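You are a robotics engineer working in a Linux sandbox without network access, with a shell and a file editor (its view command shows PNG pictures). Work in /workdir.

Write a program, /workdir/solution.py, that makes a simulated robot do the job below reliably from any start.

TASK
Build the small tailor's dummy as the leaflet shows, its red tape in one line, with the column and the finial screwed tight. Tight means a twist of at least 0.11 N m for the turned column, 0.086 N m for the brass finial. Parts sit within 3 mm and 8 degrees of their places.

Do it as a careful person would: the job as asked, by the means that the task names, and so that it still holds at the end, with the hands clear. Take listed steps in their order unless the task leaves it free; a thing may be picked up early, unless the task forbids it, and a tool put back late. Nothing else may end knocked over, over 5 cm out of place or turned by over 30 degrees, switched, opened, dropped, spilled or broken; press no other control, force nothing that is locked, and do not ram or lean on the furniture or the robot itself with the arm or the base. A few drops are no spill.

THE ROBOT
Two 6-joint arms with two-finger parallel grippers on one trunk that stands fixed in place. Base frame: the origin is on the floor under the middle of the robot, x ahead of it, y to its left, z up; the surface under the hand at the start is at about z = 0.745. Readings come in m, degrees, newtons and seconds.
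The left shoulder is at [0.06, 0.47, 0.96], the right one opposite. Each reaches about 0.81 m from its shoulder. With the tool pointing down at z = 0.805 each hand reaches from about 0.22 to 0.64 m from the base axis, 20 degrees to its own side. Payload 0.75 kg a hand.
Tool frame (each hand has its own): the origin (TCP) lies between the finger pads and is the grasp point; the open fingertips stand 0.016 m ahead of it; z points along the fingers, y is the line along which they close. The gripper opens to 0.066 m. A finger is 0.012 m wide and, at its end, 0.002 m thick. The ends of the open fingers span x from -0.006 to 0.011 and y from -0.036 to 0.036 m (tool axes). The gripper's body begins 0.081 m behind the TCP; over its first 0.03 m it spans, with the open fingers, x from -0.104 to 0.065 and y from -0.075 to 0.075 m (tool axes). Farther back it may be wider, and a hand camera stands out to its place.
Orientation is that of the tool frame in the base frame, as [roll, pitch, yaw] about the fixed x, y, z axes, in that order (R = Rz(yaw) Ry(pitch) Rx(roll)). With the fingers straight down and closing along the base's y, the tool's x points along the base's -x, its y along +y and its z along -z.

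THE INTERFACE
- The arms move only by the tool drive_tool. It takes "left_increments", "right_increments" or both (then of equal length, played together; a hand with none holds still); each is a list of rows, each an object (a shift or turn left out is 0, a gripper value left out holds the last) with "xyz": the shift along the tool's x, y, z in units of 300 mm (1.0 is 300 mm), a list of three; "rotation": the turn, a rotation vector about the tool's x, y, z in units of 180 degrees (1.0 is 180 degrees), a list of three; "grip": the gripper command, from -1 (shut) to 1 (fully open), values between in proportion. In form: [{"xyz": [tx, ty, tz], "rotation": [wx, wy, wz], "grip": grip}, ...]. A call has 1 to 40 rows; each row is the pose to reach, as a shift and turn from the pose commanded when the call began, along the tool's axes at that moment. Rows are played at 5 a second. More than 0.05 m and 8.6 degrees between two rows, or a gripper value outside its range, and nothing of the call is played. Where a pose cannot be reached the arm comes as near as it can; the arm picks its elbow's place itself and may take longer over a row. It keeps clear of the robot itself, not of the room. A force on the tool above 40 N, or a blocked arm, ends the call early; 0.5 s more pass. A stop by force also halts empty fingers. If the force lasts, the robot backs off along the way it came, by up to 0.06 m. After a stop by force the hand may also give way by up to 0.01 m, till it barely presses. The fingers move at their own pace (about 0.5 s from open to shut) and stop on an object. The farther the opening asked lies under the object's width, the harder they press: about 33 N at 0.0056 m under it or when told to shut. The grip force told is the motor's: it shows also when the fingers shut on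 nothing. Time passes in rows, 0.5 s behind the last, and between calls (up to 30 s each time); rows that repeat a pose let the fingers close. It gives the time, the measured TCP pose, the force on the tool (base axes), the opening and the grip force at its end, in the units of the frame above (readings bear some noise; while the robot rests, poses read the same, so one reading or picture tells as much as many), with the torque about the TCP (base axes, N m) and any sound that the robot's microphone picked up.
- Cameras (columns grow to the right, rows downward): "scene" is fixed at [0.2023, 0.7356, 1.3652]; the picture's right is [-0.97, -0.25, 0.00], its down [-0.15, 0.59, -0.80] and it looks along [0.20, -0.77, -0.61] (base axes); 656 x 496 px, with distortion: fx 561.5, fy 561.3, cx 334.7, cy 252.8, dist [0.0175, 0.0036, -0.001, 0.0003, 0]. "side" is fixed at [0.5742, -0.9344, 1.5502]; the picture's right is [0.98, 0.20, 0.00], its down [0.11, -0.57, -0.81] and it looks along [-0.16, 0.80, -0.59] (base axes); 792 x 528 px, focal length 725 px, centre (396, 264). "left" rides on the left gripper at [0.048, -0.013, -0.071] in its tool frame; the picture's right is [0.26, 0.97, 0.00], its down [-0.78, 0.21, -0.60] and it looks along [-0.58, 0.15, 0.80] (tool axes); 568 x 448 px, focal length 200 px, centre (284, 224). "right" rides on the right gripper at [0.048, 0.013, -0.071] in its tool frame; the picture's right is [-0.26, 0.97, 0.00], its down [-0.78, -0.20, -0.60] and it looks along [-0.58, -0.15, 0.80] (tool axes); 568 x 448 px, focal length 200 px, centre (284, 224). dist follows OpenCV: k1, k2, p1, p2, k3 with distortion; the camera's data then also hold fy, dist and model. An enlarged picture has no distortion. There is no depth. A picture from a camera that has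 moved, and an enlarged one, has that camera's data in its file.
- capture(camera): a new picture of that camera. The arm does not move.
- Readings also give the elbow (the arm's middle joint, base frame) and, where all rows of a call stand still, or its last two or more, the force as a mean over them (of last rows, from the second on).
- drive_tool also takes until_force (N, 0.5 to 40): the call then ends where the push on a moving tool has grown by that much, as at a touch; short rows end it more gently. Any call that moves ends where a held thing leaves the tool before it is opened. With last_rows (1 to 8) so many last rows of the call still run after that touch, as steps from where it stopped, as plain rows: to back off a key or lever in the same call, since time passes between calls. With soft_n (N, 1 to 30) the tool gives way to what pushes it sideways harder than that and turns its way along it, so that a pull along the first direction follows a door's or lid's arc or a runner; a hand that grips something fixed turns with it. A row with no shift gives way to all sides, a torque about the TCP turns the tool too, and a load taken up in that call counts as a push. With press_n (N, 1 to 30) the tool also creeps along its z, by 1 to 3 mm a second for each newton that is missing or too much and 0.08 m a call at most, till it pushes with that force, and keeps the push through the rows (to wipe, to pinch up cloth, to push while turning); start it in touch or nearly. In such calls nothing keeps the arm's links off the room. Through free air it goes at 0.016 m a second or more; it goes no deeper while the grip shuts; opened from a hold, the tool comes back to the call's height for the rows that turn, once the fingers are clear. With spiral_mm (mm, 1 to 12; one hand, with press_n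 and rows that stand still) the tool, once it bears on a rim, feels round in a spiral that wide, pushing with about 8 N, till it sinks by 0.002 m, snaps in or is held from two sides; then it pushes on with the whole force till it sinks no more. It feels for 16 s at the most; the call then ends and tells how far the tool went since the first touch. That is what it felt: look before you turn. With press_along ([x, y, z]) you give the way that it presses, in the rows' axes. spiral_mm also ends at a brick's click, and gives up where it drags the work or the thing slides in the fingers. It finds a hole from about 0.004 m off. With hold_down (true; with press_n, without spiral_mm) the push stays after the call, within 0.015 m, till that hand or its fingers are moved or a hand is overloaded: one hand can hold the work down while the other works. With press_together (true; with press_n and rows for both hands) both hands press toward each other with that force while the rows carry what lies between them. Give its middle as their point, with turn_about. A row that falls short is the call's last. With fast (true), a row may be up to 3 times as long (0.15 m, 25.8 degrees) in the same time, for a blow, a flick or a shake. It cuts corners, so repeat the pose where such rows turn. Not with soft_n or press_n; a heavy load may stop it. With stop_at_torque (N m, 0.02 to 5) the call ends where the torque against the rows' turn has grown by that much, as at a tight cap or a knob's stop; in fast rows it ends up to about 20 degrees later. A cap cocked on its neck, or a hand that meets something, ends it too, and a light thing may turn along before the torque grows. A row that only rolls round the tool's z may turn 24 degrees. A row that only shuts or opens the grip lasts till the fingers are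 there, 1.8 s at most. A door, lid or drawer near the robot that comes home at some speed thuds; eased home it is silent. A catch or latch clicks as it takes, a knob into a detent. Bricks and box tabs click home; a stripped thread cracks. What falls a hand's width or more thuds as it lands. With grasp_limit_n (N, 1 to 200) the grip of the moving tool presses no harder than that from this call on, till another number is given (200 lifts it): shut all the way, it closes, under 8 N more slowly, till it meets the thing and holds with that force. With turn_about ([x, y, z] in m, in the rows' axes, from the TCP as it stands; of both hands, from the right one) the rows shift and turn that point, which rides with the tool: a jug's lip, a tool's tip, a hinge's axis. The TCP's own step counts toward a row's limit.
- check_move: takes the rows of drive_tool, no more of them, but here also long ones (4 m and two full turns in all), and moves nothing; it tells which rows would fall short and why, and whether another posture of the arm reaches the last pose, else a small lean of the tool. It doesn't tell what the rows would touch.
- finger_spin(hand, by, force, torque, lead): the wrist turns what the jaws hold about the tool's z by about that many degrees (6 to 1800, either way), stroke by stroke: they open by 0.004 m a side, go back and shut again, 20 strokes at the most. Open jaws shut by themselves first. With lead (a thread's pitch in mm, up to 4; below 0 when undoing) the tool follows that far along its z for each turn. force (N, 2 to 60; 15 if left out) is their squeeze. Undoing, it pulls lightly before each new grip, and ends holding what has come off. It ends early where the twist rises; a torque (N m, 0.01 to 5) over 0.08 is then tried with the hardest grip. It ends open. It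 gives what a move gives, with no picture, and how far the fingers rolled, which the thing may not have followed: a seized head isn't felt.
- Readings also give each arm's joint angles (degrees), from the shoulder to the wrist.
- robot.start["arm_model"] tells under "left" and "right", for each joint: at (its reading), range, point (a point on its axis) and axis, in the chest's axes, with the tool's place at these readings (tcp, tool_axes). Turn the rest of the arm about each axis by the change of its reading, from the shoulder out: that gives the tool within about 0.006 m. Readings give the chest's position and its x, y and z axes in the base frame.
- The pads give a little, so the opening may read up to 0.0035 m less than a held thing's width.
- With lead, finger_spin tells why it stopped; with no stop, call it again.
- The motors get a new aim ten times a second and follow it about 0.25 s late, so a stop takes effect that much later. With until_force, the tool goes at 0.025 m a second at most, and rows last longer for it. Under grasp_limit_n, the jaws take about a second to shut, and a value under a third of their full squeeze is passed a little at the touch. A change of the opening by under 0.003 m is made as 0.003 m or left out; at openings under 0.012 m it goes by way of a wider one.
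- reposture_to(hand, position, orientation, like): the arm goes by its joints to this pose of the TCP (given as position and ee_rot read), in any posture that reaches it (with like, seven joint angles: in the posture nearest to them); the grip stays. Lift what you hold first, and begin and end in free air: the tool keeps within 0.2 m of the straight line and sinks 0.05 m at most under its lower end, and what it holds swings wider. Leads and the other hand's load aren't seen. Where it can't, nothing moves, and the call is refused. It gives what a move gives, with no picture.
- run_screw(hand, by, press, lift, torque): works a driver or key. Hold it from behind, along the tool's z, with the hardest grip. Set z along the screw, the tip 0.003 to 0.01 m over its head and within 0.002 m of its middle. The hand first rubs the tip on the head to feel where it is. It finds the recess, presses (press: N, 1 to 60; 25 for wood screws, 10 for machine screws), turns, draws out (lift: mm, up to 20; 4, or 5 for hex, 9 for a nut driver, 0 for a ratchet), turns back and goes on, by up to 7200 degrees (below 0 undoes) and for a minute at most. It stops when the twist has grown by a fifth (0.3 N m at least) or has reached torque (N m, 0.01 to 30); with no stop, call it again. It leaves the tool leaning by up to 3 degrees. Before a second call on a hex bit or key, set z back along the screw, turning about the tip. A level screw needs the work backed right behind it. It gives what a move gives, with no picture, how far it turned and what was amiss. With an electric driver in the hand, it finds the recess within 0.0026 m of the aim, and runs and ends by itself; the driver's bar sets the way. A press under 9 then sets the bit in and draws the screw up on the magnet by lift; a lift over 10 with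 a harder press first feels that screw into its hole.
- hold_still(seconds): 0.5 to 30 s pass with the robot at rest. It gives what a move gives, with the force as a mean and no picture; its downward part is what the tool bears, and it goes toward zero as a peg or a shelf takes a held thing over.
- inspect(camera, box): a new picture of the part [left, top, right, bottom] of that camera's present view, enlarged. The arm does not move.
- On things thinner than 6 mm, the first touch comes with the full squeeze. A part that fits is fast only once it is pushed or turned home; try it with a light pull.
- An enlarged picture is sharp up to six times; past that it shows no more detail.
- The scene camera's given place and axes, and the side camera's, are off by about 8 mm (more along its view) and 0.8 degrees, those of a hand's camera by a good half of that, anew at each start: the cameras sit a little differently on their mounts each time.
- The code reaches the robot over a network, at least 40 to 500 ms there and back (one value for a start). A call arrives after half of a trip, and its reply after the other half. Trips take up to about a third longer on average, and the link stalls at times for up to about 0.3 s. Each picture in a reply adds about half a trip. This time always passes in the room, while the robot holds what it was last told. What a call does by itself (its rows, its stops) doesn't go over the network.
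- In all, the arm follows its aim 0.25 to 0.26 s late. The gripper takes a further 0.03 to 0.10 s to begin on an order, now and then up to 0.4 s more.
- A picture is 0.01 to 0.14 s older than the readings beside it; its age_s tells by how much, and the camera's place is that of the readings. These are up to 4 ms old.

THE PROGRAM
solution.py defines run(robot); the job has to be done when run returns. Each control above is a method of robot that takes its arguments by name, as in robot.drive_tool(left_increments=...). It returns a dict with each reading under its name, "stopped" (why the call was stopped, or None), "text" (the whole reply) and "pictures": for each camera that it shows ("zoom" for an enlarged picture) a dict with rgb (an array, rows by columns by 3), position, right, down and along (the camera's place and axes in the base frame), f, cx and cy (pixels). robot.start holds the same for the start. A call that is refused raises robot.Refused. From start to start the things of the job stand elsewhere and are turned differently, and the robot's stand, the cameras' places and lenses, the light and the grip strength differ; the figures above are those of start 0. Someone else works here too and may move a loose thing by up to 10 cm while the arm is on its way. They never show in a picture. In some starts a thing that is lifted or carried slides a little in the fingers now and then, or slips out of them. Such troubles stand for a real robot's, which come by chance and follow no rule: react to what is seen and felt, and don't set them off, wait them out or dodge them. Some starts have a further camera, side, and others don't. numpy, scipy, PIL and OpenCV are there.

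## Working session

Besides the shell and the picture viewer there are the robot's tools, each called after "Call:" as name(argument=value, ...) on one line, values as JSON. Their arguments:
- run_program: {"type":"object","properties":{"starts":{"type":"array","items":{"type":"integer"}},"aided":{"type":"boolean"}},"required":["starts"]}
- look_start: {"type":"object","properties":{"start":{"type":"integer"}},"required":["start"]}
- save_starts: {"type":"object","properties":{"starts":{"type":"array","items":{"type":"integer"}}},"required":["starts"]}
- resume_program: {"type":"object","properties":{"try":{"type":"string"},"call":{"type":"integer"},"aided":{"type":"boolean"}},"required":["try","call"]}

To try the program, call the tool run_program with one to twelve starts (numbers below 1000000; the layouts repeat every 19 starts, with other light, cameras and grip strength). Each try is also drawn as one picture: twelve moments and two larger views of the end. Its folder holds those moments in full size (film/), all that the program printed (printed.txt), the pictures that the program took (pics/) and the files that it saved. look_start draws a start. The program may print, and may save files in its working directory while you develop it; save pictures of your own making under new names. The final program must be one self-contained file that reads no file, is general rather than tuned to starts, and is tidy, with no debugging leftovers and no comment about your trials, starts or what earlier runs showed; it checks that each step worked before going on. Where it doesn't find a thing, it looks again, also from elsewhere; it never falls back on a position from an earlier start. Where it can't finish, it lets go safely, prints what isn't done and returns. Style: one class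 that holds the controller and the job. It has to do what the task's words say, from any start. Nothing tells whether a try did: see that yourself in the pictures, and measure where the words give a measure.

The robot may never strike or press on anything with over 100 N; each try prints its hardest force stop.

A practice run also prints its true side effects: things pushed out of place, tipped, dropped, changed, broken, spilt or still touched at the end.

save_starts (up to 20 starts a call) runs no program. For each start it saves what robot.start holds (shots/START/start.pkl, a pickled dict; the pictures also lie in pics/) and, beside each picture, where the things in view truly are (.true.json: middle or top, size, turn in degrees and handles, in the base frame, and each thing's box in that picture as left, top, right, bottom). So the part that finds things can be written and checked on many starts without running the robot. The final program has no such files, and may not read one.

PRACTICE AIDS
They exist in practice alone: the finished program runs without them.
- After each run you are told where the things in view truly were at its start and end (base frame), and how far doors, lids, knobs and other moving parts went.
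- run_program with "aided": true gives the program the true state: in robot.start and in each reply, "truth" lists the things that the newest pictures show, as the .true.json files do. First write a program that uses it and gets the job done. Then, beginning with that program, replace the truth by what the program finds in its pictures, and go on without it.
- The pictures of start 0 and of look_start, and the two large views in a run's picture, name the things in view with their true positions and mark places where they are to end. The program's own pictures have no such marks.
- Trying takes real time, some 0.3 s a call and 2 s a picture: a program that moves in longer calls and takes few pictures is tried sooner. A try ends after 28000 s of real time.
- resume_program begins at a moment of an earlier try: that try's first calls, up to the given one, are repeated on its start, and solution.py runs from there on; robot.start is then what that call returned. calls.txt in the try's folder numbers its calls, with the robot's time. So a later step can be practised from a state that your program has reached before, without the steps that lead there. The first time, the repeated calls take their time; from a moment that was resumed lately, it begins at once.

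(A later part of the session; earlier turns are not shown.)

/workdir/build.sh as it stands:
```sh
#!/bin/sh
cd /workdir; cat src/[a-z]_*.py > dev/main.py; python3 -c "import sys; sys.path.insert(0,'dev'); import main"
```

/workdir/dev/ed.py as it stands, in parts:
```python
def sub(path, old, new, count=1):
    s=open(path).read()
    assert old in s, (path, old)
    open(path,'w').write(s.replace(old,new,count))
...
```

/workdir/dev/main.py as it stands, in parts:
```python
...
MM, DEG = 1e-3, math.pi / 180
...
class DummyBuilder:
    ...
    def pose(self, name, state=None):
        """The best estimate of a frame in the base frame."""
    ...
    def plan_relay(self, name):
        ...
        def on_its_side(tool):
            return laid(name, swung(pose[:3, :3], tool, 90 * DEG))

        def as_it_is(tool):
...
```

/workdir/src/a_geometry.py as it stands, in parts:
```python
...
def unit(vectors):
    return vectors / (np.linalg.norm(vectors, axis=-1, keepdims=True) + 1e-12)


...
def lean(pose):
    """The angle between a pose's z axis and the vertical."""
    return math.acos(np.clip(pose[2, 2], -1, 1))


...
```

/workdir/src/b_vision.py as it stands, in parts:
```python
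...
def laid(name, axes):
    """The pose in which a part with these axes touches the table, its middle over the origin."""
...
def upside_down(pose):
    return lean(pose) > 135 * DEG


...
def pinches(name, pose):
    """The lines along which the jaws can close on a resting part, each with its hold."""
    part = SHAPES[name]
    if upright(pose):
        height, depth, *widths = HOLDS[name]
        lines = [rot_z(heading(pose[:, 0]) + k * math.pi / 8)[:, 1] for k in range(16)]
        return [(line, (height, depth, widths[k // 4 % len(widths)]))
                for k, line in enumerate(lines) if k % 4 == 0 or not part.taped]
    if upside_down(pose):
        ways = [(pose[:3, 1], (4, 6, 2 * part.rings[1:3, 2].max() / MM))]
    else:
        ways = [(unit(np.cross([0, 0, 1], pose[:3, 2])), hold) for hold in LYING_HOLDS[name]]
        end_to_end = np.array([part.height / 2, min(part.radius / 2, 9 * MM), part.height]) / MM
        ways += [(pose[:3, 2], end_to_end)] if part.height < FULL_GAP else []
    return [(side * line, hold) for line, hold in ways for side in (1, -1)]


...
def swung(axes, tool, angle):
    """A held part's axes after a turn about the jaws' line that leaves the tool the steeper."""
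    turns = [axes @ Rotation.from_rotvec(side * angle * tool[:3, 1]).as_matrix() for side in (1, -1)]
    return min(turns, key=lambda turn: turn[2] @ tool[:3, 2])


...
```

```bash
cd /workdir; cat src/h_*.py; cat dev/harness.py dev/sol_full.py
```

```text
    # ---- building

    def headroom(self, name):
        """How far above its seat a part clears the dummy's top."""
        return max(self.pose(part)[2, 3] + SHAPES[part].height for part in self.built) - self.seat(name)[2, 3]

    def misfit(self, name):
        """How far a part is beside and above its seat, how it leans and how its tape is turned."""
        pose = inverse(self.seat(name)) @ self.pose(name)
        turn = abs(heading(pose[:, 0])) if SHAPES[name].taped and name != 'hip' else 0
        return SimpleNamespace(offset=pose[:2, 3], aside=math.hypot(*pose[:2, 3]),
                               above=pose[2, 3], lean=lean(pose), turn=turn)

    def is_on_dummy(self, name):
        return name in self.parts() and self.misfit(name).aside < 4 * MM

    def is_seated(self, name):
        misfit = self.misfit(name)
        return max(misfit.aside, misfit.above) < 2.8 * MM and max(misfit.lean, misfit.turn) < 6 * DEG

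    def mount(self, name, above, deviations):
        """Lets a part's frame ride on the dummy's axis, at a height above its seat."""
        base, height = SEATS[name]
        yaw = heading((inverse(self.pose(base)) @ self.pose(name))[:, 0])
        self.attach(name, base, frame(rot_z(yaw), (0, 0, height * MM + above)), deviations)

    def look_at_top(self, name, cameras):
        """Measures what a part is to sit on, which may have been moved; tells if it was seen."""
        def top_is_seen():
            return any([self.look(part, cameras) for part in sorted({SEATS[name][0], self.built[-1]})])

        self.loosen('foot', on_table(self.pose('foot'), 0.7, 0))
        if 'hip' in self.built:
            self.loosen('hip', spread(0.1, (0.3, 0.3, 2)))
        if top_is_seen():
            return True
        for slack in (4, 30):
            self.loosen('foot', on_table(self.pose('foot'), slack, 0))
            if self.look('foot', cameras):
                break
        return top_is_seen()

    def insert(self, hand, name, turn):
        """Lowers a held part onto its seat, or starts it on its thread."""
        cameras = [hand, OTHER[hand], *self.fixed_cameras]
        top, place, clear = self.built[-1], self.seat(name)[:3, 3], self.headroom(name)

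        def over_seat(height, offset=(0, 0), yaw=0):
            return self.tool_for(name, self.seat(name) @ frame(rot_z(yaw), (*offset, height)) @ turn)

        def press(height, enough):
            """Heads for a height; a part that catches above another is centred and stirred."""
            self.creep(hand, over_seat(height))
            aim, angles = np.zeros(2), np.linspace(0, 4 * math.pi, 17)
            spiral = np.column_stack([np.cos(angles), np.sin(angles)]) * np.sin(angles / 4)[:, None] ** 0.5
            for radius in (0.8 * MM, 1.2 * MM, 1.8 * MM):
                misfit = self.misfit(name)
                if misfit.above < enough:
                    return True
                aim = np.clip(aim - 0.8 * misfit.offset, -3 * MM, 3 * MM)
                self.creep(hand, *[over_seat(height, aim + radius * step, 1.5 * DEG * math.sin(angle / 2))
                                   for step, angle in zip(spiral, angles)], speed=0.005)
            return self.misfit(name).above < enough

        self.go(hand, over_seat(clear + 0.02))
        self.watch(OTHER[hand], [place, apply(self.pose(name), middle(name))])
        for _ in range(4):
            if not self.look_at_top(name, cameras):
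                self.forget(top)
            if top in self.missing() or math.dist(place, self.seat(name)[:3, 3]) > 0.015:
                raise Trouble(f'the {top} is not where it was')
            seen = self.check_hold(hand, name, cameras)
            self.move(hand, over_seat(clear + 0.008), 0.03)
            if not (self.check_hold(hand, name, cameras) or seen):
                raise Trouble(f'the {name} cannot be made out in the fingers')
            self.move(hand, over_seat(clear + 0.005), 0.03)
            self.settle(hand, over_seat(clear + 0.002), 0.6 * MM)
            if name in THREADS:
                press(THREADS[name].lead_in - 0.003, THREADS[name].lead_in + 0.0012)
                if self.start_thread(name, cameras):
                    return
            elif press(clear - 0.005, clear - 0.0025) and press(-0.003, 0.002):
                return
            rise = clear + 0.008 - self.misfit(name).above
            self.creep(hand, shift(z=rise) @ self.pose(hand), speed=0.03)
        raise Trouble(f'the {name} does not go on')

    def roll(self, hand, angle, sink):
        """Turns the tool clockwise about its own axis and lets it sink meanwhile."""
        count = math.ceil(abs(angle) / (8 * DEG))
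        stopped = self.play(hand, [self.command[hand] @ frame(rot_z(angle * part), (0, 0, sink * part))
                                   for part in np.linspace(0, 1, count + 1)[1:]])
        if stopped:
            raise Trouble(f'the {hand} wrist was stopped: {stopped}')

    def start_thread(self, name, cameras):
        """Turns a held part as far as the wrist goes; tells if that drew it on, else turns it back."""
        thread, angle = THREADS[name], self.joints[BUILDER][5] + STROKE
        sink = thread.pitch * angle / (2 * math.pi)
        self.roll(BUILDER, angle, sink)
        self.loosen(name, spread(0.7, 1.5))
        self.look(name, cameras)
        misfit = self.misfit(name)
        if abs(misfit.above + sink - thread.lead_in) < 1.6 * MM and misfit.aside < 2.8 * MM:
            self.taken_from = None
            return True
        self.roll(BUILDER, -angle, -sink)
        return False

    def twist(self, hand, readings):
        """The torque against a clockwise turn of the tool, as a mean of fresh readings."""
        torques = [self.reply[hand + '_ft_torque']]
        torques += [self.call('hold_still', seconds=0.5)[hand + '_ft_torque'] for _ in range(readings - 1)]
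        return -np.mean(torques, 0) @ self.offset[hand][:3, 2]

    def regrip(self, name):
        """Winds the open hand back and takes the screwed part again."""
        for _ in range(2):
            tools = [self.pose(name) @ grasp.tool for grasp in grasps(name, self.pose(name), [0])]
            tool = min(tools, key=lambda tool: abs(self.joints_for(BUILDER, tool)[5] - STROKE))
            if abs(self.joints_for(BUILDER, tool)[5] - self.joints[BUILDER][5]) > 1:
                self.move_joints(BUILDER, [self.joints_for(BUILDER, tool)], 0.11)
                self.loosen(name, spread(0.7, 0.2))
                self.look(name, [BUILDER, *self.fixed_cameras])
        self.settle(BUILDER, tool, 0.6 * MM)
        self.grip(BUILDER, 0)
        if abs(self.gap(BUILDER) - HOLDS[name][2] * MM) > 3 * MM:
            self.forget(name)
            raise Trouble(f'the {name} has come off its thread')

    def steady(self):
        """Takes hold of the shoulder block, as the body would else turn with the finial."""
        def tool(short):
            pose = self.pose('shoulder')
            way = pose[:3, 0] * np.sign(pose[:3, 0] @ (pose[:3, 3] - SHOULDER[HELPER]))
            axes = rot_z(heading(way)) @ rot_y(-math.pi / 2) @ DOWN
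            return frame(axes, apply(pose, [0, 0, 0.018])) @ shift(z=-0.005 - short)

        self.grip(HELPER, FULL_GAP)
        self.go(HELPER, tool(0.1))
        self.loosen('hip', spread(0.1, (0.3, 0.3, 3)))
        for short in (0.06, 0):
            for name in ('shoulder', 'chest'):
                self.look(name, [HELPER, *self.fixed_cameras])
            self.move(HELPER, tool(short), 0.04)
        self.settle(HELPER, tool(0))
        self.grip(HELPER, 0, force=15)
        if not 0.034 < self.gap(HELPER) < 0.056:
            raise Trouble('the helping hand has no hold of the body')
        self.creep(HELPER, shift(z=-0.002) @ self.pose(HELPER))
        self.loosen('hip', spread(0.2, (0.7, 0.7, 2)))

    def stroke(self, name, idle):
        """Turns a part as far as the wrist goes; tells if the twist got well over tight."""
        thread, start, step = THREADS[name], self.joints[BUILDER][5], 16 * DEG
        height, rises = np.clip(self.misfit(name).above, 0, thread.lead_in), [0] * 3
        while self.joints[BUILDER][5] > -STROKE:
            self.roll(BUILDER, step, thread.pitch * step / (2 * math.pi))
            idle.append(self.twist(BUILDER, 1))
            rise = idle[-1] - np.median(idle)
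            if rise > 0.04:
                rise = self.twist(BUILDER, 4) - np.median(idle)
            rises.append(rise)
            if rise > 1.5 * thread.tight + 0.015 or np.mean(rises[-4:]) > 1.3 * thread.tight:
                return True
            step = (4 if rise > 0.04 else 16) * DEG
        sunk = thread.pitch * (start - self.joints[BUILDER][5]) / (2 * math.pi)
        self.mount(name, max(height - sunk, 0), spread((0.2, 0.2, 0.5), 0.3))
        return False

    def screw(self, name):
        """Screws a part tight that has been started on its thread."""
        idle = [0.05, 0.05]
        self.mount(name, np.clip(self.misfit(name).above, 0, THREADS[name].lead_in), spread(0.5, 0.5))
        for count in range(14):
            self.grip(BUILDER, HOLDS[name][2] * MM + 0.016)
            if name == 'finial' and count == 0:
                self.steady()
            self.regrip(name)
            if self.stroke(name, idle):
                break
        else:
            raise Trouble(f'the {name} does not get tight')
        if name == 'finial':
            self.roll(BUILDER, -NECK_PLAY, 0)

    def verify(self, name):
        """Measures a part that was fitted; tells if it sits right."""
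        cameras = [*SIDE, *self.fixed_cameras]
        self.look_at_top(name, cameras)
        for slack in (1, 4, 8):
            self.loosen(name, spread(slack, 1.5 * slack))
            if self.look(name, cameras):
                return self.is_seated(name)
        self.forget(name)
        raise Trouble(f'the {name} did not stay on')

    def add(self, name):
        """Fits the next part, or goes on from where an earlier attempt has left it."""
        self.hunt(name)
        begun = self.is_on_dummy(name)
        if name in THREADS or not begun or not self.verify(name):
            plan = self.plan_fit(name) if begun else self.prepare(name)
            if plan is None:
                raise Trouble(f'no hand can fit the {name} from where it is')
            grasp, turn = plan
            if name in THREADS and begun:
                self.take_hold(name, grasp)
            else:
                self.pick(name, grasp)
                self.insert(grasp.hand, name, turn)
            if name in THREADS:
                self.screw(name)
            self.mount(name, 0, spread(1, 1))
            self.let_go(grasp.hand)
            if name == 'finial':
                self.grip(HELPER, FULL_GAP)
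                self.move(HELPER, self.pose(HELPER) @ shift(z=-0.1))
            if not self.verify(name):
                raise Trouble(f'the {name} does not sit right')
        self.mount(name, 0, spread((0.35, 0.35, 0.2), (0.2, 0.2, 1)))
        self.built.append(name)

    def build(self):
        if not self.surveyed:
            self.survey()
        self.keep_track()
        if not self.built or len(self.built) == 1 and not self.is_on_dummy('column'):
            self.place_foot()
            for name in ORDER[1:]:
                self.prepare(name)
        for name in ORDER[len(self.built):]:
            self.keep_track()
            self.add(name)

    def put_back(self, hand):
        """Returns a part that a hand still carries to where it came from."""
        for name in [name for name in self.parts() if self.parent[name] == hand]:
            if self.gap(hand) < 2 * MM:
                self.forget(name)
            elif self.taken_from is None:
                self.hand_over(name, None, spread(2, 2))
            else:
                self.creep(hand, shift(z=LIFT) @ self.pose(hand), speed=0.03)
                self.put(hand, name, self.taken_from)

    def withdraw(self, hand):
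        """Opens a hand that is near something and draws it back."""
        for name in [name for name in self.parts() if self.parent[name] == hand]:
            self.forget(name)
        for _ in range(2):
            room = self.clearance(hand, self.joints[hand], self.gap(hand), self.surroundings(hand), False)
            if room < 0.012 or self.pose(hand)[2, 3] < TABLE_Z + 0.07:
                self.let_go(hand)

    def clear_hands(self):
        """Empties both hands and takes them out of the way, as far as that can be done."""
        steps = (self.put_back, self.put_back, self.withdraw, self.park, self.park)
        for step, hand in itertools.product(steps, SIDE):
            with contextlib.suppress(Trouble):
                step(hand)

    def run(self):
        record = 0
        while len(self.built) < len(ORDER) and self.setbacks < 12:
            try:
                self.build()
            except Trouble as trouble:
                print(f'Trouble: {trouble}.')
                self.setbacks = 1 if len(self.built) > record else self.setbacks + 1
                record = max(record, len(self.built))
            self.clear_hands()
        left = ORDER[len(self.built):]
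        print('Not fitted: ' + ', '.join(left) + '.' if left else 'The dummy is built.')


def run(robot):
    DummyBuilder(robot).run()
"""Dev helpers: truth comparison, picture overlays."""
import pickle, time, traceback, os
from main import *
import main
np.set_printoptions(precision=2,suppress=True,linewidth=170)
NAMES={'dummy foot':'foot','brass collar':'collar','hip block':'hip','waist block':'waist','chest block':'chest','shoulder block':'shoulder','neck block':'neck','neck disc':'disc','turned column':'column','brass finial':'finial'}
AXIS={'hip':-1.0,'waist':-0.5,'chest':2.6,'shoulder':2.0}
def truepose(t):
    n=NAMES[t['name']]
    R=rot_z(t['yaw']*DEG)
    if n=='column' and t['tilt']>45: R=R@rot_y(t['tilt']*DEG)
    return frame(R,np.array(t['centre'])-R[:,2]*SHAPES[n].height/2+R[:,1]*AXIS.get(n,0)*MM)
class Spy:
    def __init__(s,robot):
        s.r=robot; s.start=robot.start; s.Refused=robot.Refused; s.truth={}; s.other={}; s.n=0; s.age={}; s.take(robot.start); s.texts=[]; s.log=lambda *a:None
    def take(s,r):
        for t in r.get('truth') or []:
            if t['name'] in NAMES: s.truth[NAMES[t['name']]]=t; s.age[NAMES[t['name']]]=s.n
            else: s.other[t['name']]=t
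    def __getattr__(s,n):
        f=getattr(s.r,n)
        def g(**k):
            try: r=f(**k)
            except s.Refused as e: s.n+=1; s.log('REFUSED',n,e); raise
            s.n+=1; s.take(r); s.texts.append((s.n,n,{a:(b if 'increments' not in a else len(b)) for a,b in k.items()},r.get('text')))
            if r.get('stopped'): s.log('STOPPED',r['stopped'])
            for l in (r.get('text') or '').split('\n'):
                if 'sound' in l.lower() or 'thud' in l or 'crack' in l: s.log('SOUND',l)
            return r
        return g
def mm(v): return np.round(np.r_[v[:3]/MM,v[3:]/DEG],1)
def short(v): return '('+','.join('%g'%x for x in v)+')'
class Dev(DummyBuilder):
    verbose=False; keep=False
    def __init__(s,robot):
        s.shots=0; s.file=None
        super().__init__(Spy(robot))
        s.robot.log=s.note
    def note(s,*a):
        if s.file is None: s.file=open('log.txt','w')
        print('[%d t%.0f]'%(s.robot.n,s.reply['t']),*a,file=s.file,flush=True)
    def say(s,*a): print('[%d t%.0f]'%(s.robot.n,s.reply['t']),*a); s.note(*a)
    def seed(s,name):
        s.attach(name,None,truepose(s.robot.truth[name]),spread((1,1,.1),(.2,.2,3)) if name!='column' or s.robot.truth[name]['tilt']<45 else spread((.3,1,1),(3,1,1)))
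    def err(s,name):
        t=s.robot.truth.get(name)
        if t is None or name not in s.parent: return None
        P=s.pose(name); c=apply(P,middle(name)-[0,AXIS.get(name,0)*MM,0])
        return np.round(np.r_[(c-t['centre'])/MM,wrap(heading(P[:,0])-t['yaw']*DEG)/DEG if SHAPES[name].taped and t['tilt']<45 else wrap(heading(P[:,2])-t['yaw']*DEG)/DEG if t['tilt']>45 else 0,lean(P)/DEG-t['tilt']],1)
    def es(s,name):
        e=s.err(name); return name+(short(e) if e is not None else '?')
    def tr(s,name):
        t=s.robot.truth.get(name); return '%s %s yaw %s tilt %s'%(name,t['centre'],t['yaw'],t['tilt']) if t else name+'?'
    def fit(s,view,name,within=None):
        f=super().fit(view,name,within); s.shots+=1
        s.note('     fit %d %s %s'%(s.shots,view.camera,name),None if f is None else 'n %d share %.2f sur %.1f'%(f.count,f.share,f.surprise),s.es(name) if name in SHAPES else '')
        bad=f is None or f.count<22 or f.share<(0.65 if within else .55) or f.surprise>30
        if s.keep or bad:
            im=np.clip(view.image,0,255).astype(np.uint8).copy()
            if f is not None:
                for u,g in zip(f.pixels,f.good): cv2.circle(im,(int(round(u[0])),int(round(u[1]))),1,(0,255,255) if g else (255,0,255),-1)
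            os.makedirs('o',exist_ok=True); cv2.imwrite('o/%03d_%s_%s.jpg'%(s.shots,view.camera,name),im[...,::-1])
        return f
    def finish(s):
        open('texts.txt','w').write('\n'.join('%s %s %s\n%s'%t for t in s.robot.texts))
class Logged(Dev):
    def job(s): s.run()
    def find(s,view,name,angles):
        super().find(view,name,angles); lying=name in s.parent and not upright(s.pose(name))
        if name in s.parent:
            e=s.err(name); s.note('found',view.camera,s.es(name),'lying' if lying else '')
            if e is not None and np.abs(e[:3]).max()>25: s.say('FALSE FIND',view.camera,s.es(name))
    def survey(s):
        super().survey()
        t=s.robot.other.get('leaflet'); c=s.leaflet[:43].mean(0); d=s.leaflet[42]-s.leaflet[0]
        le='' if t is None else short(np.round(np.r_[(c-apply(frame(rot_z((t['yaw']+90)*DEG),[*t['centre'][:2],TABLE_Z]),[-.0965,0,0]))[:2]/MM,heading(d)/DEG-t['yaw']-180]))
        s.note('survey',*[s.es(n)+('' if s.tape_known(n) else '*') for n in SHAPES])
        odd=[s.es(n)+('' if s.tape_known(n) else '*') for n in SHAPES if n not in s.parent or not s.tape_known(n) or s.err(n) is not None and (np.abs(s.err(n)[:3]).max()>4 or abs(s.err(n)[3])>6)]
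        s.say('survey',*odd,'leaflet',le,'cpu %.0f'%time.process_time())
    def forget(s,name):
        if traceback.extract_stack(limit=2)[0].name!='recognise': s.say('forget',s.es(name),traceback.extract_stack(limit=2)[0].name)
        super().forget(name)
    def watch(s,h,*a,**k):
        r=super().watch(h,*a,**k); s.note('watch',h,r); return r
    def take_hold(s,n,g):
        s.note('take',g.hand,g.tilt,s.es(n),s.tr(n)); super().take_hold(n,g); s.note('held gap %.1f'%(s.gap(g.hand)/MM),s.es(n),s.tr(n))
    def check_hold(s,h,n,c):
        a=inverse(s.pose(h))@s.pose(n); e=s.es(n)
        try: return super().check_hold(h,n,c)
        finally: s.note('check_hold',e,'->',s.es(n),'moved',short(mm(between(a,inverse(s.pose(h))@s.pose(n)))),'gap %.1f'%(s.gap(h)/MM))
    def put(s,h,n,P):
        s.note('put',n,P[:3,3]); super().put(h,n,P); s.note('put done',s.es(n),s.tr(n))
    def nudge(s,n):
        s.say('nudge',s.es(n),s.tr(n)); r=super().nudge(n); s.note('nudged',r,s.tr(n)); return r
    def slide_foot(s,g,w): super().slide_foot(g,w); s.note('slid',s.es('foot'),s.tr('foot'))
    def misfit(s,n):
        m=super().misfit(n); s.note('misfit',n,'aside %.1f above %.1f lean %.1f turn %.1f'%(m.aside/MM,m.above/MM,m.lean/DEG,m.turn/DEG),s.es(n),s.tr(n),[s.reply[h+'_ft_force'] for h in SIDE if s.carrier(n)==h]); return m
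    def creep(s,h,*t,**k):
        a=(s.pose(h)-t[-1])[:3,3]/MM; super().creep(h,*t,**k); s.note('creep',h,len(t),short(np.round(a,1)),'->',short(np.round((s.pose(h)-t[-1])[:3,3]/MM,1)),s.reply[h+'_ft_force'])
    def twist(s,h,r):
        t=super().twist(h,r); s.note('   twist',r,'%.3f'%t,'q6 %.0f'%(s.joints[h][5]/DEG)); return t
    def regrip(s,n): super().regrip(n); s.note('regrip',s.es(n),s.tr(n),s.tr('shoulder' if n=='finial' else 'foot'))
    def add(s,n):
        s.note('ADD',n); super().add(n); s.note('added',s.es(n),s.tr(n))
    def build(s):
        try: super().build()
        except Trouble as e:
            s.say('recover',repr(e),' < '.join('%s:%d'%(f.name,f.lineno) for f in traceback.extract_tb(e.__traceback__)[::-1][:5] if 'main' in f.filename)); s.troubles=getattr(s,'troubles',0)+1
            if s.troubles>s.patience: raise RuntimeError('enough')
            raise
    patience=12
    def finish(s):
        super().finish(); s.say('end cpu %.0f'%time.process_time(),' '.join('%s %.0f'%(n[:3],s.robot.truth[n]['yaw']) for n in ('hip','waist','chest','shoulder','neck') if n in s.robot.truth))
def launch(cls,robot):
    b=cls(robot)
    try: b.job()
    except Exception as e: b.say('EXC',repr(e),' < '.join('%s:%d'%(f.name,f.lineno) for f in traceback.extract_tb(e.__traceback__)[::-1][:7]))
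    finally: b.finish()
import sys; sys.path.insert(0,'/workdir/dev')
from harness import *
def run(robot):
    launch(Logged,robot)
```

```bash
cd /workdir; cat dev/fall.py dev/fallwhy.py dev/dry.py dev/sol_drop.py; cat dev/ed.py; cat lg.sh
```

```text
"""Offline: a part lies at a random place when its turn comes; can it be brought to its seat?"""
import sys; args=sys.argv[1:]; sys.argv=sys.argv[:1]; sys.path.insert(0,'/workdir/dev')
from dry import *
import copy, multiprocessing as mp
def prepared(n):
    b=D(Fake(n)); b.survey(); b.place_foot()
    for name in ORDER[1:]: b.prepare(name)
    b.clear_hands(); return b
def scene(n,k,b0):
    rng=np.random.default_rng(1000*n+k)
    b=copy.copy(b0)
    for f in ('state','covariance','parent','offset','joints','command','extra_lag','built'): setattr(b,f,copy.deepcopy(getattr(b0,f)))
    b.robot=Spy(copy.deepcopy(b0.robot.r)); b.log=[]
    name=rng.choice(['column']*4+['finial']*2+['neck']*2+ORDER[2:])
    for p in ORDER[1:ORDER.index(name)]:
        b.attach(p,None,b.seat(p),spread(.3,.3)); b.mount(p,0,spread(.3,.3)); b.built.append(p)
    lying=name in LYING_HOLDS and rng.random()<{'column':.9,'finial':.7,'neck':.5,'collar':.1,'disc':.1}.get(name,.3)
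    around=b.surroundings(BUILDER,ignore=[name]); poses=resting_poses(name,rng.choice(FALLEN[name]) if lying else 0)
    edge=b.leaflet[:43]
    while True:
        P=shift(rng.uniform(.2,.64),rng.uniform(-.25,.72))@frame(rot_z(rng.uniform(0,6.3)))@poses[rng.integers(len(poses))]
        pts=apply(P,b.cloud[name])
        near=edge[np.argmin(np.linalg.norm(edge[:,:2]-P[:2,3],axis=1))]
        if P[0,3]>near[0] and abs(P[1,3]-near[1])<.02: continue
        if around.tree.query(pts)[0].min()>.003 and all(math.dist(P[:2,3],b.pose(o)[:2,3])>SHAPES[o].rings[:,2].max() for o in b.parts() if o!=name) and pts[:,0].min()>.175: break
    b.attach(name,None,P,on_table(P,1,1)); return b,name,lying,P
def trial(n):
    b0=prepared(n); out=[]
    for k in range(N):
        b,name,lying,P=scene(n,k,b0); t=time.time()
        try:
            plan=b.prepare(name); r='ok' if plan else 'FAIL'
            if plan: b.pick(name,plan[0]); b.go(plan[0].hand,b.tool_for(name,b.seat(name)@shift(z=b.headroom(name)+.02)@plan[1]))
        except Trouble as e: r='TROUBLE '+str(e)
        c=apply(P,middle(name)); d=b0.surroundings(BUILDER,ignore=[name])
        out.append((n,k,name,round(lean(P)/DEG),r,np.round(c[:2],3),round(heading(P[:,2 if lying else 0])/DEG),' '.join(b.log),round(time.time()-t,1)))
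    return out
N=12
if __name__=='__main__':
    N=int(args[0]); ns=list(map(int,args[1:])) or range(19)
    with mp.Pool(2) as p: res=[]; [(res.extend(o),[print(*r,flush=True) for r in o if r[4]!='ok' or r[-1]>40]) for o in p.imap_unordered(trial,ns)]
    pickle.dump(res,open('/tmp/fall.pkl','wb'))
    print(sum(r[4]=='ok' for r in res),'of',len(res),'max time',max(r[-1] for r in res),'mean moves',np.mean([len(r[7].split()) for r in res]))
import sys; cases=[tuple(map(int,a.split(':'))) for a in sys.argv[1:]]; sys.path.insert(0,'/workdir/dev')
from fall import *
cache={}
for n,k in cases:
    if n not in cache: cache[n]=prepared(n)
    b,name,lying,P=scene(n,k,cache[n]); around=b.surroundings('left',ignore=[name]); c=apply(P,middle(name))
    near=sorted((round(cKDTree(apply(b.pose(o),b.cloud[o])).query(apply(P,b.cloud[name]))[0].min()/MM),o) for o in b.parts() if o!=name)[:2]
    print(n,k,name,lying,np.round(c[:2],3),'axis',round(heading(P[:,2])/DEG),'near',near,'leaflet',round(cKDTree(b.leaflet).query(apply(P,b.cloud[name]))[0].min()/MM),'foot',b.pose('foot')[:2,3])
    rows=[]
    for h in SIDE:
        for g in grasps(name,P,TILTS):
            ps=np.array([b.joints_for(h,p) for p in (P@g.tool,P@g.tool@shift(z=-BACK_OFF),shift(z=LIFT)@P@g.tool)])
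            if all(in_range(p) for p in ps): rows.append('%s%d/%.1f:%d%s'%(h[0],g.tilt,g.tool[2,2],min(b.clearance(h,p,g.opening,around,False) for p in ps)/MM,'' if b.ease(h,P@g.tool,g.opening,around) is None else '*'))
    print('    ',len(list(grasps(name,P,TILTS))),' '.join(rows[:30]))
import sys; sys.path[:0]=['/workdir/dev','/workdir']
from fake import *
class D(Dev):
    verbose=False
    def look(s,name,cameras,**k): return list(cameras)*2
    def note(s,*a): pass
    def keep_track(s): pass
    def survey(s):
        for n in SHAPES: s.seed(n)
        t=s.robot.r.things.get('leaflet',dict(yaw=-90,centre=[.74,.08]))
        s.leaflet=apply(frame(rot_z((t['yaw']+90)*DEG),[*t['centre'][:2],TABLE_Z])@shift(x=-.0965),BOARD)
        if s.robot.truth['column']['tilt']>45: s.attach('column',None,frame(s.pose('column')[:3,:3],s.pose('column')[:3,3]),spread(1,1))
        s.log=[]; s.surveyed=True
        for h in SIDE: s.reposture(h,s.joints[h])
        for h,x,y in SURVEY:
            s.park(OTHER[h])
            if not s.watch(h,[(x,y,TABLE_Z)],.32,60*DEG): s.log.append('NOWATCH%s'%((h,x,y),))
    def watch(s,h,p,*a,**k):
        r=super().watch(h,p,*a,**k)
        if not r: s.log.append('NOWATCH')
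        return r
    def take_hold(s,n,g): s.w=g.width; s.log.append('%s:%s%d'%(n[:3],g.hand[0],g.tilt)); super().take_hold(n,g)
    def put(s,h,n,P): s.log[-1]+='>(%d,%d)'%tuple(P[:2,3]*100); super().put(h,n,P)
    def slide_foot(s,g,w): super().slide_foot(g,w); s.log[-1]+='>(%d,%d)'%tuple(s.pose('foot')[:2,3]*100)
    def grip(s,h,gap,force=200): super().grip(h,gap or (.042 if force==15 else s.w))
    def forget(s,n): pass
    def nudge(s,n):
        r=super().nudge(n); s.log.append('NUDGE>(%d,%d)'%tuple(s.pose(n)[:2,3]*100) if r else 'NONUDGE'); return r
    def confirm(s,n,c):
        P=s.pose(n)
        if 45*DEG<lean(P)<135*DEG and abs(P[2,0])>.7 and SHAPES[n].tenon is not None:
            s.attach(n,None,shift(*P[:2,3])@laid(n,rot_z(heading(P[:,2])+math.pi/2)@rot_x(FALLEN[n][0]*DEG)),spread(1,1))
    def screw(s,n): s.k=0; super().screw(n)
    def start_thread(s,n,c): s.roll(BUILDER,s.joints[BUILDER][5]+STROKE,0); return True
    def plan_slide(s):
        r=super().plan_slide()
        if r: s.log.append('[y%.1f]'%abs((s.pose('foot')@r[0].tool)[:2,1]@unit(r[1][:2])))
        return r
    def twist(s,h,r): s.k+=1; return .05 if s.k<30 else .3
    def build(s):
        try: super().build()
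        except Trouble as e: raise RuntimeError(str(e)) from e
    def is_seated(s,n): return True
    def misfit(s,n):
        m=super().misfit(n); m.aside*=m.aside>.01; return m
for n in map(int,sys.argv[1:]):
    t=time.time(); b=D(Fake(n))
    try: b.run()
    except Exception as e: print('EXC',repr(e),' < '.join('%s:%d'%(f.name,f.lineno) for f in traceback.extract_tb(e.__traceback__)[::-1][:5]))
    print(n,'%.0fs sim %.0f'%(time.time()-t,b.reply['t']),' '.join(b.log),flush=True)
import sys; sys.path.insert(0,'/workdir/dev')
from harness import *
class Drop(Logged):
    def job(s):
        rng=np.random.default_rng(int(abs(s.reply['left_position'][0])*1e4))
        s.survey(); s.site=s.pose('foot')[:2,3]
        for name in list(rng.permutation(ORDER[1:]))+list(rng.permutation(ORDER[1:])):
            try:
                if name not in s.parent: continue
                good=s.good_grasps(name,s.surroundings(BUILDER,ignore=[name]))
                if not good: s.say('no grasp',s.tr(name)); continue
                g=good[0]; h=g.hand; was=upright(s.pose(name)); s.pick(name,g)
                spots=s.free_spots(name,0.06) or s.free_spots(name,0.03)
                height=rng.choice([.06,.12,.2,.28]); P=s.pose(name).copy(); P[:3,3]=spots[0]+[0,0,height]
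                goal=s.joints_for(h,s.tool_for(name,P))
                if not in_range(goal): goal=s.raised(h,s.joints[h],s.pose(h)[2,3]+height,1)
                s.travel(h,goal)
                a=rng.uniform(0,6.28); v=np.array([math.cos(a),math.sin(a),0])*.02; R=s.command[h][:3,:3]; p0=apply(s.pose(name),middle(name))
                rows=[{'xyz':(R.T@v*(k+1)/.3).tolist(),'grip':-1 if k<1 else min(1,2*(g.width+.012)/.066-1)} for k in range(5)]
                s.call('drive_tool',**{h+'_increments':rows}); s.forget(name); s.reposture(h,s.joints[h]); s.call('hold_still',seconds=4); s.park(h)
                for c in s.fixed_cameras: s.robot.capture(camera=c)
                t=s.robot.truth[name]; fresh=s.robot.n-s.robot.age[name]<2
                s.keep_track()
                s.say('DROP',name,'up' if was else 'lying','h %.2f'%(p0[2]-TABLE_Z),'moved %.2f'%math.dist(p0[:2]+2.5*v[:2],t['centre'][:2]),t['centre'],'tilt',t['tilt'],'' if fresh else 'STALE','found' if name in s.parent else 'MISSING',s.err(name))
            except Trouble as e:
                s.say('trouble',name,e); s.clear_hands(); s.keep_track()
    def forget(s,n): DummyBuilder.forget(s,n)
def run(robot): launch(Drop,robot)
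def sub(path, old, new, count=1):
    s=open(path).read()
    assert old in s, (path, old)
    open(path,'w').write(s.replace(old,new,count))
def cut(path, start, end, new):
    s=open(path).read()
    i=s.index(start); j=s.index(end,i) if end else len(s)
    open(path,'w').write(s[:i]+new+s[j:])
import glob
A,B,C,D,E,S,F,G,H=sorted(glob.glob('/workdir/src/[a-z]_*.py'))
#!/bin/sh
# lg.sh RUN [pattern] : log without fits and twists
d=$(ls -d /workdir/runs/$1* | tail -1); grep -v -e ' fit ' -e ' twist ' $d/log.txt | cut -c1-${2:-200}
```

```bash
cd /workdir; export OMP_NUM_THREADS=1 OPENBLAS_NUM_THREADS=1; cd dev; python3 - <<'E'
from ed import *
sub(F,"""            return laid(name, swung(pose[:3, :3], tool, 90 * DEG))
""","""            if upside_down(pose):
                return laid(name, swung(pose[:3, :3], tool, 90 * DEG))
            hinge = unit(np.cross(pose[:3, 2], [0, 0, 1])) * (lean(pose) - 90 * DEG)
            return laid(name, Rotation.from_rotvec(hinge).as_matrix() @ pose[:3, :3])
""")
sub(F,"""        if upside_down(pose):
            aims = [""","""        if lean(pose) > 112 * DEG:
            aims = [""")
E
cd ..; ./build.sh; cd /tmp; (timeout 570 python3 /workdir/dev/fall.py 12 0 1 2 3 4 5 6 7 8 9 10 11 12 13 14 15 16 17 18 > /tmp/fall.out 2>&1; cut -c1-220 /tmp/fall.out)
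```

```text
7 4 column 93 FAIL [ 0.21 -0.22] -82 NUDGE>(20,-12) NUDGE>(20,-6) NUDGE>(20,0) NUDGE>(20,5) NONUDGE 2.4
11 4 disc 0 FAIL [ 0.62 -0.03] 34 NONUDGE 0.8
11 6 finial 90 TROUBLE no clear way for the left arm [0.26 0.39] 122 fin:l0>(37,36) fin:l-42 2.0
11 8 collar 0 FAIL [0.61 0.01] 150 NONUDGE 0.5
13 4 column 93 FAIL [ 0.58 -0.02] -100 NONUDGE 0.7
13 6 neck 0 FAIL [ 0.64 -0.08] 94 NONUDGE 0.7
15 11 column 93 FAIL [0.57 0.01] 110 NONUDGE 0.4
17 11 neck 93 FAIL [ 0.62 -0.03] 106 NONUDGE 0.8
18 2 neck 93 FAIL [0.27 0.22] 169 NONUDGE 1.2
219 of 228 max time 2.4 mean moves 1.8596491228070176
```

```bash
cd /tmp; export OMP_NUM_THREADS=1 OPENBLAS_NUM_THREADS=1; (python3 /workdir/dev/dry.py 0 1 2 3 4 5 6 7 8 9 > /tmp/d1.out 2>&1 &  python3 /workdir/dev/dry.py 10 11 12 13 14 15 16 17 18 > /tmp/d2.out 2>&1; wait); cat /tmp/d1.out /tmp/d2.out | cut -c1-250; cd /workdir; cp dev/main.py solution.py; rm -rf /tmp/src_034; cp -r src /tmp/src_034
```

```text
The dummy is built.
0 5s sim 660 col:r15>(26,0) nec:r-15>(26,-7) fin:l-15>(44,16) col:l0 col:l-15 hip:l15 wai:l0 che:r-30 sho:l0 nec:l-15 dis:l0 fin:l0
The dummy is built.
1 4s sim 684 [y0.8] foo:l-15>(33,12) col:r-30>(26,2) hip:l42>(44,34) col:l0 col:l0 hip:l0 wai:l0 che:r-30 sho:l-15 nec:l0 dis:l-30 fin:l0
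The dummy is built.
2 5s sim 673 [y1.0] foo:l0>(37,16) col:r30>(32,4) nec:r-15>(26,10) col:l0 col:l0 hip:r-42 wai:l0 che:l-30 sho:l0 nec:l0 dis:l15 fin:l0
The dummy is built.
3 4s sim 704 col:l-15>(31,1) col:r0>(28,1) nec:r-42>(44,12) col:l0 col:l0 hip:l-15 wai:l0 che:l-30 sho:l0 nec:l0 dis:l15 fin:l0
The dummy is built.
4 6s sim 738 col:l0>(28,14) fin:l0>(34,6) [y0.7] foo:l-30>(39,18) col:r15>(26,4) hip:r-15>(44,4) che:r0>(26,-12) col:l0 col:l0 hip:l0 wai:l0 che:l30 sho:l0 nec:l0 dis:l0 fin:l0
The dummy is built.
5 4s sim 605 col:l15>(36,32) col:l0 col:l-15 hip:r-30 wai:l0 che:l-15 sho:l0 nec:l0 dis:l0 fin:l0
The dummy is built.
6 5s sim 697 [y1.0] foo:l0>(35,14) col:r15>(28,2) hip:r0>(38,-1) fin:l0>(26,22) col:l0 col:l0 hip:l15 wai:l0 che:r-42 sho:l0 nec:r-42 dis:l0 fin:l0
The dummy is built.
7 6s sim 748 col:l0>(34,27) [y0.6] foo:l-30>(37,16) col:l15>(50,24) che:r-15>(26,2) nec:l0>(26,12) fin:l30>(36,58) col:l0 col:l0 hip:r-42 wai:l0 che:l0 sho:l0 nec:l0 dis:l0 fin:l0
The dummy is built.
8 4s sim 633 col:l15>(46,18) col:l0 col:l0 hip:l-30 wai:l0 che:l0 sho:l0 nec:l0 dis:l30 fin:l0
The dummy is built.
9 5s sim 680 col:l15>(28,10) col:l0>(30,6) col:l-42>(30,6) col:l0 col:l0 hip:l-30 wai:l0 che:l-15 sho:l0 nec:l30 dis:l0 fin:l0
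The dummy is built.
10 5s sim 712 col:l0>(36,30) fin:l0>(50,26) [y0.6] foo:l-30>(39,18) col:l15>(26,20) che:r-15>(26,10) col:l0 col:l0 hip:l0 wai:l0 che:l0 sho:l0 nec:l0 dis:l0 fin:l0
The dummy is built.
11 4s sim 665 [y1.0] foo:l0>(33,21) col:l15>(52,27) fin:l0>(46,24) col:l0 col:l0 hip:l0 wai:l0 che:l-30 sho:l0 nec:l-30 dis:l-15 fin:l0
The dummy is built.
12 4s sim 674 col:l15>(40,12) hip:r0>(26,8) col:l0 col:l0 hip:l0 wai:l0 che:l15 sho:l0 nec:l0 dis:l-15 fin:l0
The dummy is built.
13 4s sim 650 col:r-30>(27,-5) col:r0>(26,-2) col:l0 col:l0 hip:r-42 wai:l0 che:l0 sho:l0 nec:l15 dis:l0 fin:l0
The dummy is built.
14 5s sim 674 col:r15>(26,2) dis:l0>(26,22) [y1.0] foo:r-30>(33,12) col:l0 col:l0 hip:r-30 wai:l0 che:r-30 sho:l-15 nec:l-30 dis:l0 fin:l0
The dummy is built.
15 5s sim 664 [y1.0] foo:l0>(30,22) col:l15>(48,24) fin:l0>(28,2) col:l0 col:l0 hip:l42 wai:l0 che:l0 sho:l0 nec:l0 dis:l15 fin:l0
The dummy is built.
16 5s sim 693 col:l0>(38,10) [y1.0] foo:l0>(33,21) col:l15>(46,18) che:l-54>(48,27) col:l0 col:l0 hip:l0 wai:l0 che:l0 sho:l-15 nec:l30 dis:l0 fin:l0
The dummy is built.
17 5s sim 644 col:l15>(44,16) nec:l-30>(48,22) fin:l-15>(44,34) col:l0 col:l-15 hip:r-30 wai:l0 che:r-30 sho:l-15 nec:l0 dis:l0 fin:l0
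The dummy is built.
18 4s sim 649 [y1.0] foo:l0>(35,20) col:r15>(28,2) col:l0 col:l0 hip:l-30 wai:l0 che:l0 sho:l0 nec:l0 dis:l30 fin:l0
```

Call:
run_program(starts=[18,19,20,21], aided=false)

```text
start 18: the program ran to its end; ended at 1149 s after 1154 calls; force stops 0; side effects: none; picture: runs/034_start18/film.png
truly, at the start (base frame, m): dummy foot middle [0.379, 0.229, 0.76], turned -10.0 degrees; brass collar middle [0.394, 0.429, 0.75], turned 172.0 degrees; hip block middle [0.501, -0.035, 0.772], turned 128.0 degrees; waist block middle [0.503, 0.364, 0.77], turned -22.0 degrees; chest block middle [0.507, 0.136, 0.768], turned -93.0 degrees; shoulder block middle [0.477, 0.508, 0.771], turned 17.0 degrees; neck block middle [0.256, 0.341, 0.764], turned -73.0 degrees; neck disc middle [0.205, 0.553, 0.75], turned 110.0 degrees; turned column middle [0.34, -0.074, 0.761], turned -101.0 degrees; brass finial middle [0.278, 0.104, 0.759], turned -126.0 degrees; leaflet middle [0.703, 0.273, 0.878], turned -95.0 degrees
truly, at the end (base frame, m): dummy foot middle [0.361, 0.217, 0.76], turned -9.0 degrees; brass collar middle [0.362, 0.217, 0.827], turned 130.0 degrees; hip block middle [0.362, 0.216, 0.86], turned -115.0 degrees; waist block middle [0.362, 0.217, 0.902], turned -115.0 degrees; chest block middle [0.359, 0.218, 0.941], turned -116.0 degrees; shoulder block middle [0.36, 0.218, 0.981], turned -116.0 degrees; neck block middle [0.361, 0.217, 1.016], turned -117.0 degrees; neck disc middle [0.361, 0.217, 1.024], turned -26.0 degrees; turned column middle [0.361, 0.217, 0.808], turned 58.0 degrees; brass finial middle [0.361, 0.217, 1.044], turned -164.0 degrees; new rubber middle [0.344, -0.74, 0.765], turned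 -90.0 degrees; wooden rest middle [0.344, -0.74, 0.753], turned -90.0 degrees; clamp bar middle [0.44, -0.74, 0.751], turned -87.0 degrees; leaflet middle [0.703, 0.273, 0.878], turned -95.0 degrees
Trouble: the left arm was stopped: stopped in row 5 (left hand): the held thing left the tool; the commanded pose is now the measured one.
The dummy is built.

start 19: the program ran to its end; ended at 1159 s after 1081 calls; force stops 0; side effects: none; picture: runs/034_start19/film.png
truly, at the start (base frame, m): dummy foot middle [0.315, 0.116, 0.76], turned -161.0 degrees; brass collar middle [0.348, -0.06, 0.75], turned -157.0 degrees; hip block middle [0.524, 0.104, 0.772], turned 91.0 degrees; waist block middle [0.582, 0.282, 0.77], turned 42.0 degrees; chest block middle [0.441, -0.068, 0.768], turned -179.0 degrees; shoulder block middle [0.437, 0.257, 0.771], turned -163.0 degrees; neck block middle [0.587, -0.198, 0.764], turned 20.0 degrees; neck disc middle [0.331, 0.334, 0.75], turned 170.0 degrees; turned column middle [0.331, -0.236, 0.761], turned 11.0 degrees; brass finial middle [0.448, 0.018, 0.759], turned -146.0 degrees
truly, at the end (base frame, m): dummy foot middle [0.315, 0.116, 0.76], turned -161.0 degrees; brass collar middle [0.315, 0.116, 0.827], turned -167.0 degrees; hip block middle [0.316, 0.116, 0.86], turned -116.0 degrees; waist block middle [0.315, 0.117, 0.902], turned -116.0 degrees; chest block middle [0.312, 0.118, 0.941], turned -116.0 degrees; shoulder block middle [0.313, 0.118, 0.981], turned -116.0 degrees; neck block middle [0.315, 0.117, 1.016], turned -118.0 degrees; neck disc middle [0.315, 0.117, 1.024], turned 147.0 degrees; turned column middle [0.315, 0.116, 0.808], turned 59.0 degrees; brass finial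 middle [0.315, 0.117, 1.044], turned 141.0 degrees; new rubber middle [0.394, -0.84, 0.765], turned -90.0 degrees; wooden rest middle [0.394, -0.84, 0.753], turned -90.0 degrees; clamp bar middle [0.49, -0.84, 0.751], turned -87.0 degrees
The dummy is built.

start 20: the program ran to its end; ended at 1721 s after 1094 calls; force stops 0; side effects: none; picture: runs/034_start20/film.png
truly, at the start (base frame, m): dummy foot middle [0.43, 0.02, 0.76], turned 121.0 degrees; brass collar middle [0.452, 0.192, 0.75], turned 172.0 degrees; hip block middle [0.584, 0.027, 0.772], turned 89.0 degrees; waist block middle [0.54, 0.286, 0.77], turned -161.0 degrees; chest block middle [0.325, -0.157, 0.768], turned 159.0 degrees; shoulder block middle [0.661, 0.39, 0.771], turned -141.0 degrees; neck block middle [0.521, 0.172, 0.764], turned -78.0 degrees; neck disc middle [0.613, 0.157, 0.75], turned 43.0 degrees; turned column middle [0.498, -0.212, 0.761], turned 148.0 degrees; brass finial middle [0.394, 0.24, 0.759], turned 114.0 degrees; bearing strap middle [0.43, 0.99, 0.75], turned -90.0 degrees; sealed ink pot middle [0.52, 1.0, 0.766], turned -90.0 degrees; bearing strap middle [0.43, 1.045, 0.75], turned -90.0 degrees
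truly, at the end (base frame, m): dummy foot middle [0.341, 0.125, 0.76], turned 138.0 degrees; brass collar middle [0.341, 0.125, 0.827], turned 162.0 degrees; hip block middle [0.342, 0.125, 0.86], turned -121.0 degrees; waist block middle [0.341, 0.125, 0.902], turned -121.0 degrees; chest block middle [0.338, 0.127, 0.941], turned -121.0 degrees; shoulder block middle [0.339, 0.127, 0.981], turned -122.0 degrees; neck block middle [0.341, 0.126, 1.016], turned -123.0 degrees; neck disc middle [0.34, 0.126, 1.024], turned 27.0 degrees; turned column middle [0.341, 0.125, 0.808], turned 120.0 degrees; brass finial middle [0.341, 0.126, 1.044], turned -9.0 degrees; new rubber middle [0.444, -0.84, 0.765], turned -90.0 degrees; wooden rest middle [0.444, -0.84, 0.753], turned -90.0 degrees
Trouble: the right arm was stopped: stopped in row 7 (right hand): the held thing left the tool; the commanded pose is now the measured one.
The dummy is built.

start 21: the program ran to its end; ended at 1377 s after 1229 calls; force stops 0; side effects: none; picture: runs/034_start21/film.png
truly, at the start (base frame, m): dummy foot middle [0.443, 0.101, 0.76], turned -55.0 degrees; brass collar middle [0.352, 0.286, 0.75], turned 114.0 degrees; hip block middle [0.457, -0.239, 0.772], turned 105.0 degrees; waist block middle [0.364, 0.426, 0.77], turned 113.0 degrees; chest block middle [0.345, -0.117, 0.768], turned -150.0 degrees; shoulder block middle [0.558, 0.395, 0.771], turned -73.0 degrees; neck block middle [0.538, -0.114, 0.764], turned 116.0 degrees; neck disc middle [0.444, 0.25, 0.75], turned 58.0 degrees; turned column middle [0.462, -0.067, 0.761], turned -113.0 degrees; brass finial middle [0.471, 0.335, 0.759], turned 8.0 degrees
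truly, at the end (base frame, m): dummy foot middle [0.382, 0.161, 0.76], turned -60.0 degrees; brass collar middle [0.381, 0.161, 0.827], turned 97.0 degrees; hip block middle [0.382, 0.16, 0.86], turned -120.0 degrees; waist block middle [0.382, 0.16, 0.902], turned -120.0 degrees; chest block middle [0.379, 0.162, 0.941], turned -121.0 degrees; shoulder block middle [0.379, 0.162, 0.981], turned -121.0 degrees; neck block middle [0.381, 0.161, 1.016], turned -123.0 degrees; neck disc middle [0.381, 0.16, 1.024], turned -160.0 degrees; turned column middle [0.382, 0.161, 0.808], turned 78.0 degrees; brass finial middle [0.381, 0.161, 1.044], turned -58.0 degrees
Trouble: the left arm was stopped: stopped in row 6 (left hand): the held thing left the tool; the commanded pose is now the measured one.
The dummy is built.
```

View /workdir/runs/034_start21/film.png

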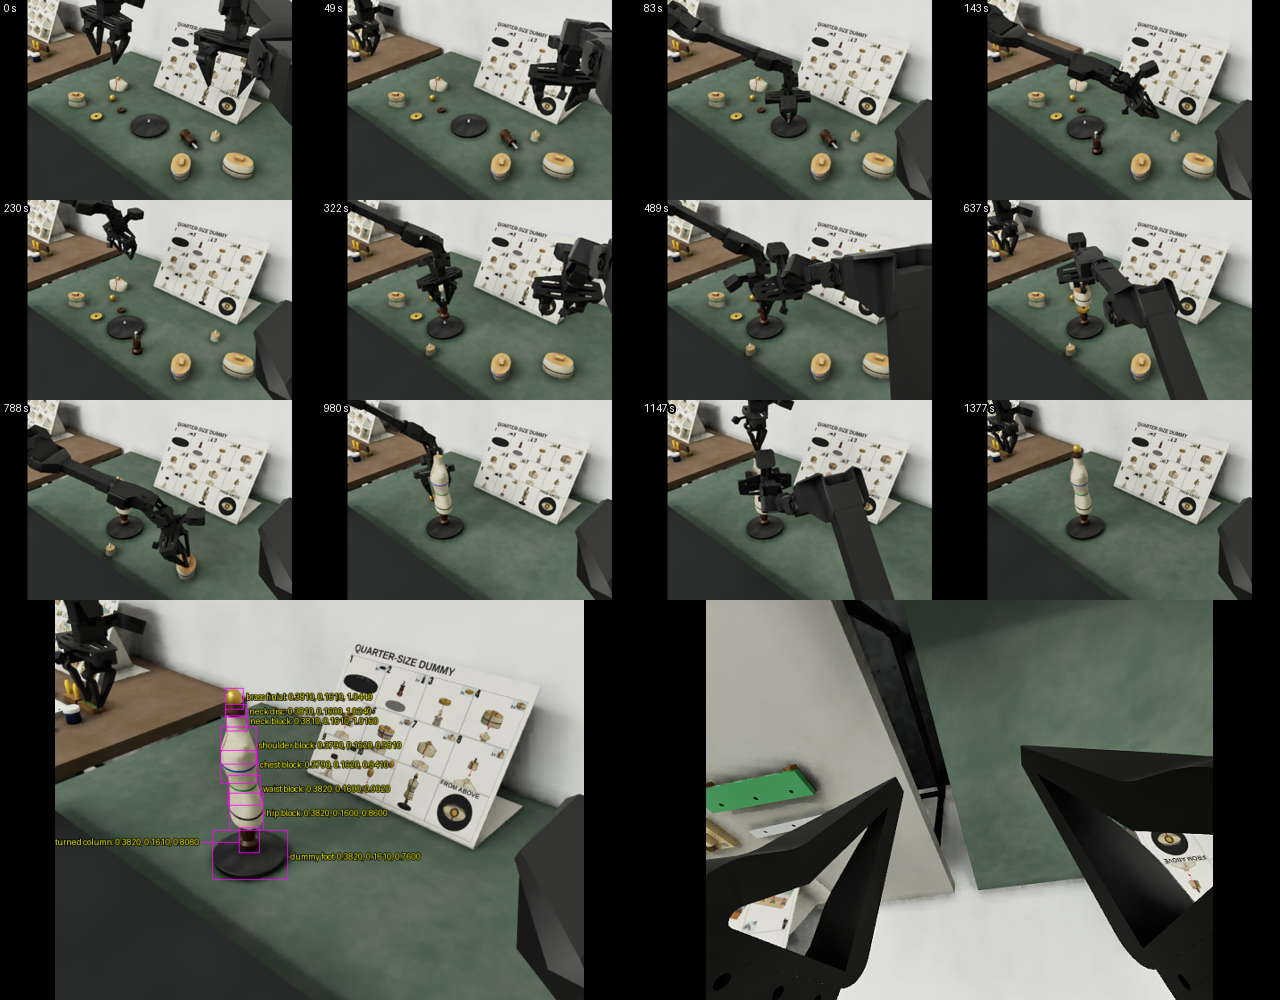

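```bash
cd /workdir/runs; ls 034_start21; head -30 034_start21/calls.txt | cut -c1-200; for s in 18 20 21; do grep -n -i -B6 -A6 "left the tool" 034_start$s/calls.txt | cut -c1-220; echo ======; done
```

```text
calls.txt
film
film.png
pics
printed.txt
solution.py
1 0.9 s reposture_to
2 2.3 s drive_tool
3 2.3 s inspect
4 4.2 s drive_tool
5 4.2 s inspect
6 5.2 s reposture_to
7 7.0 s drive_tool
8 7.0 s inspect
9 8.8 s drive_tool
10 8.9 s inspect
11 9.0 s inspect
12 9.6 s inspect
13 9.8 s inspect
14 11.3 s inspect
15 11.8 s inspect
16 12.9 s inspect
17 13.5 s inspect
18 14.4 s inspect
19 14.9 s inspect
20 16.6 s inspect
21 16.9 s inspect
22 17.8 s inspect
23 18.3 s inspect
24 18.8 s inspect
25 19.2 s inspect
26 19.6 s inspect
27 19.8 s inspect
28 20.0 s inspect
29 20.2 s inspect
30 20.4 s inspect
======
======
======
```

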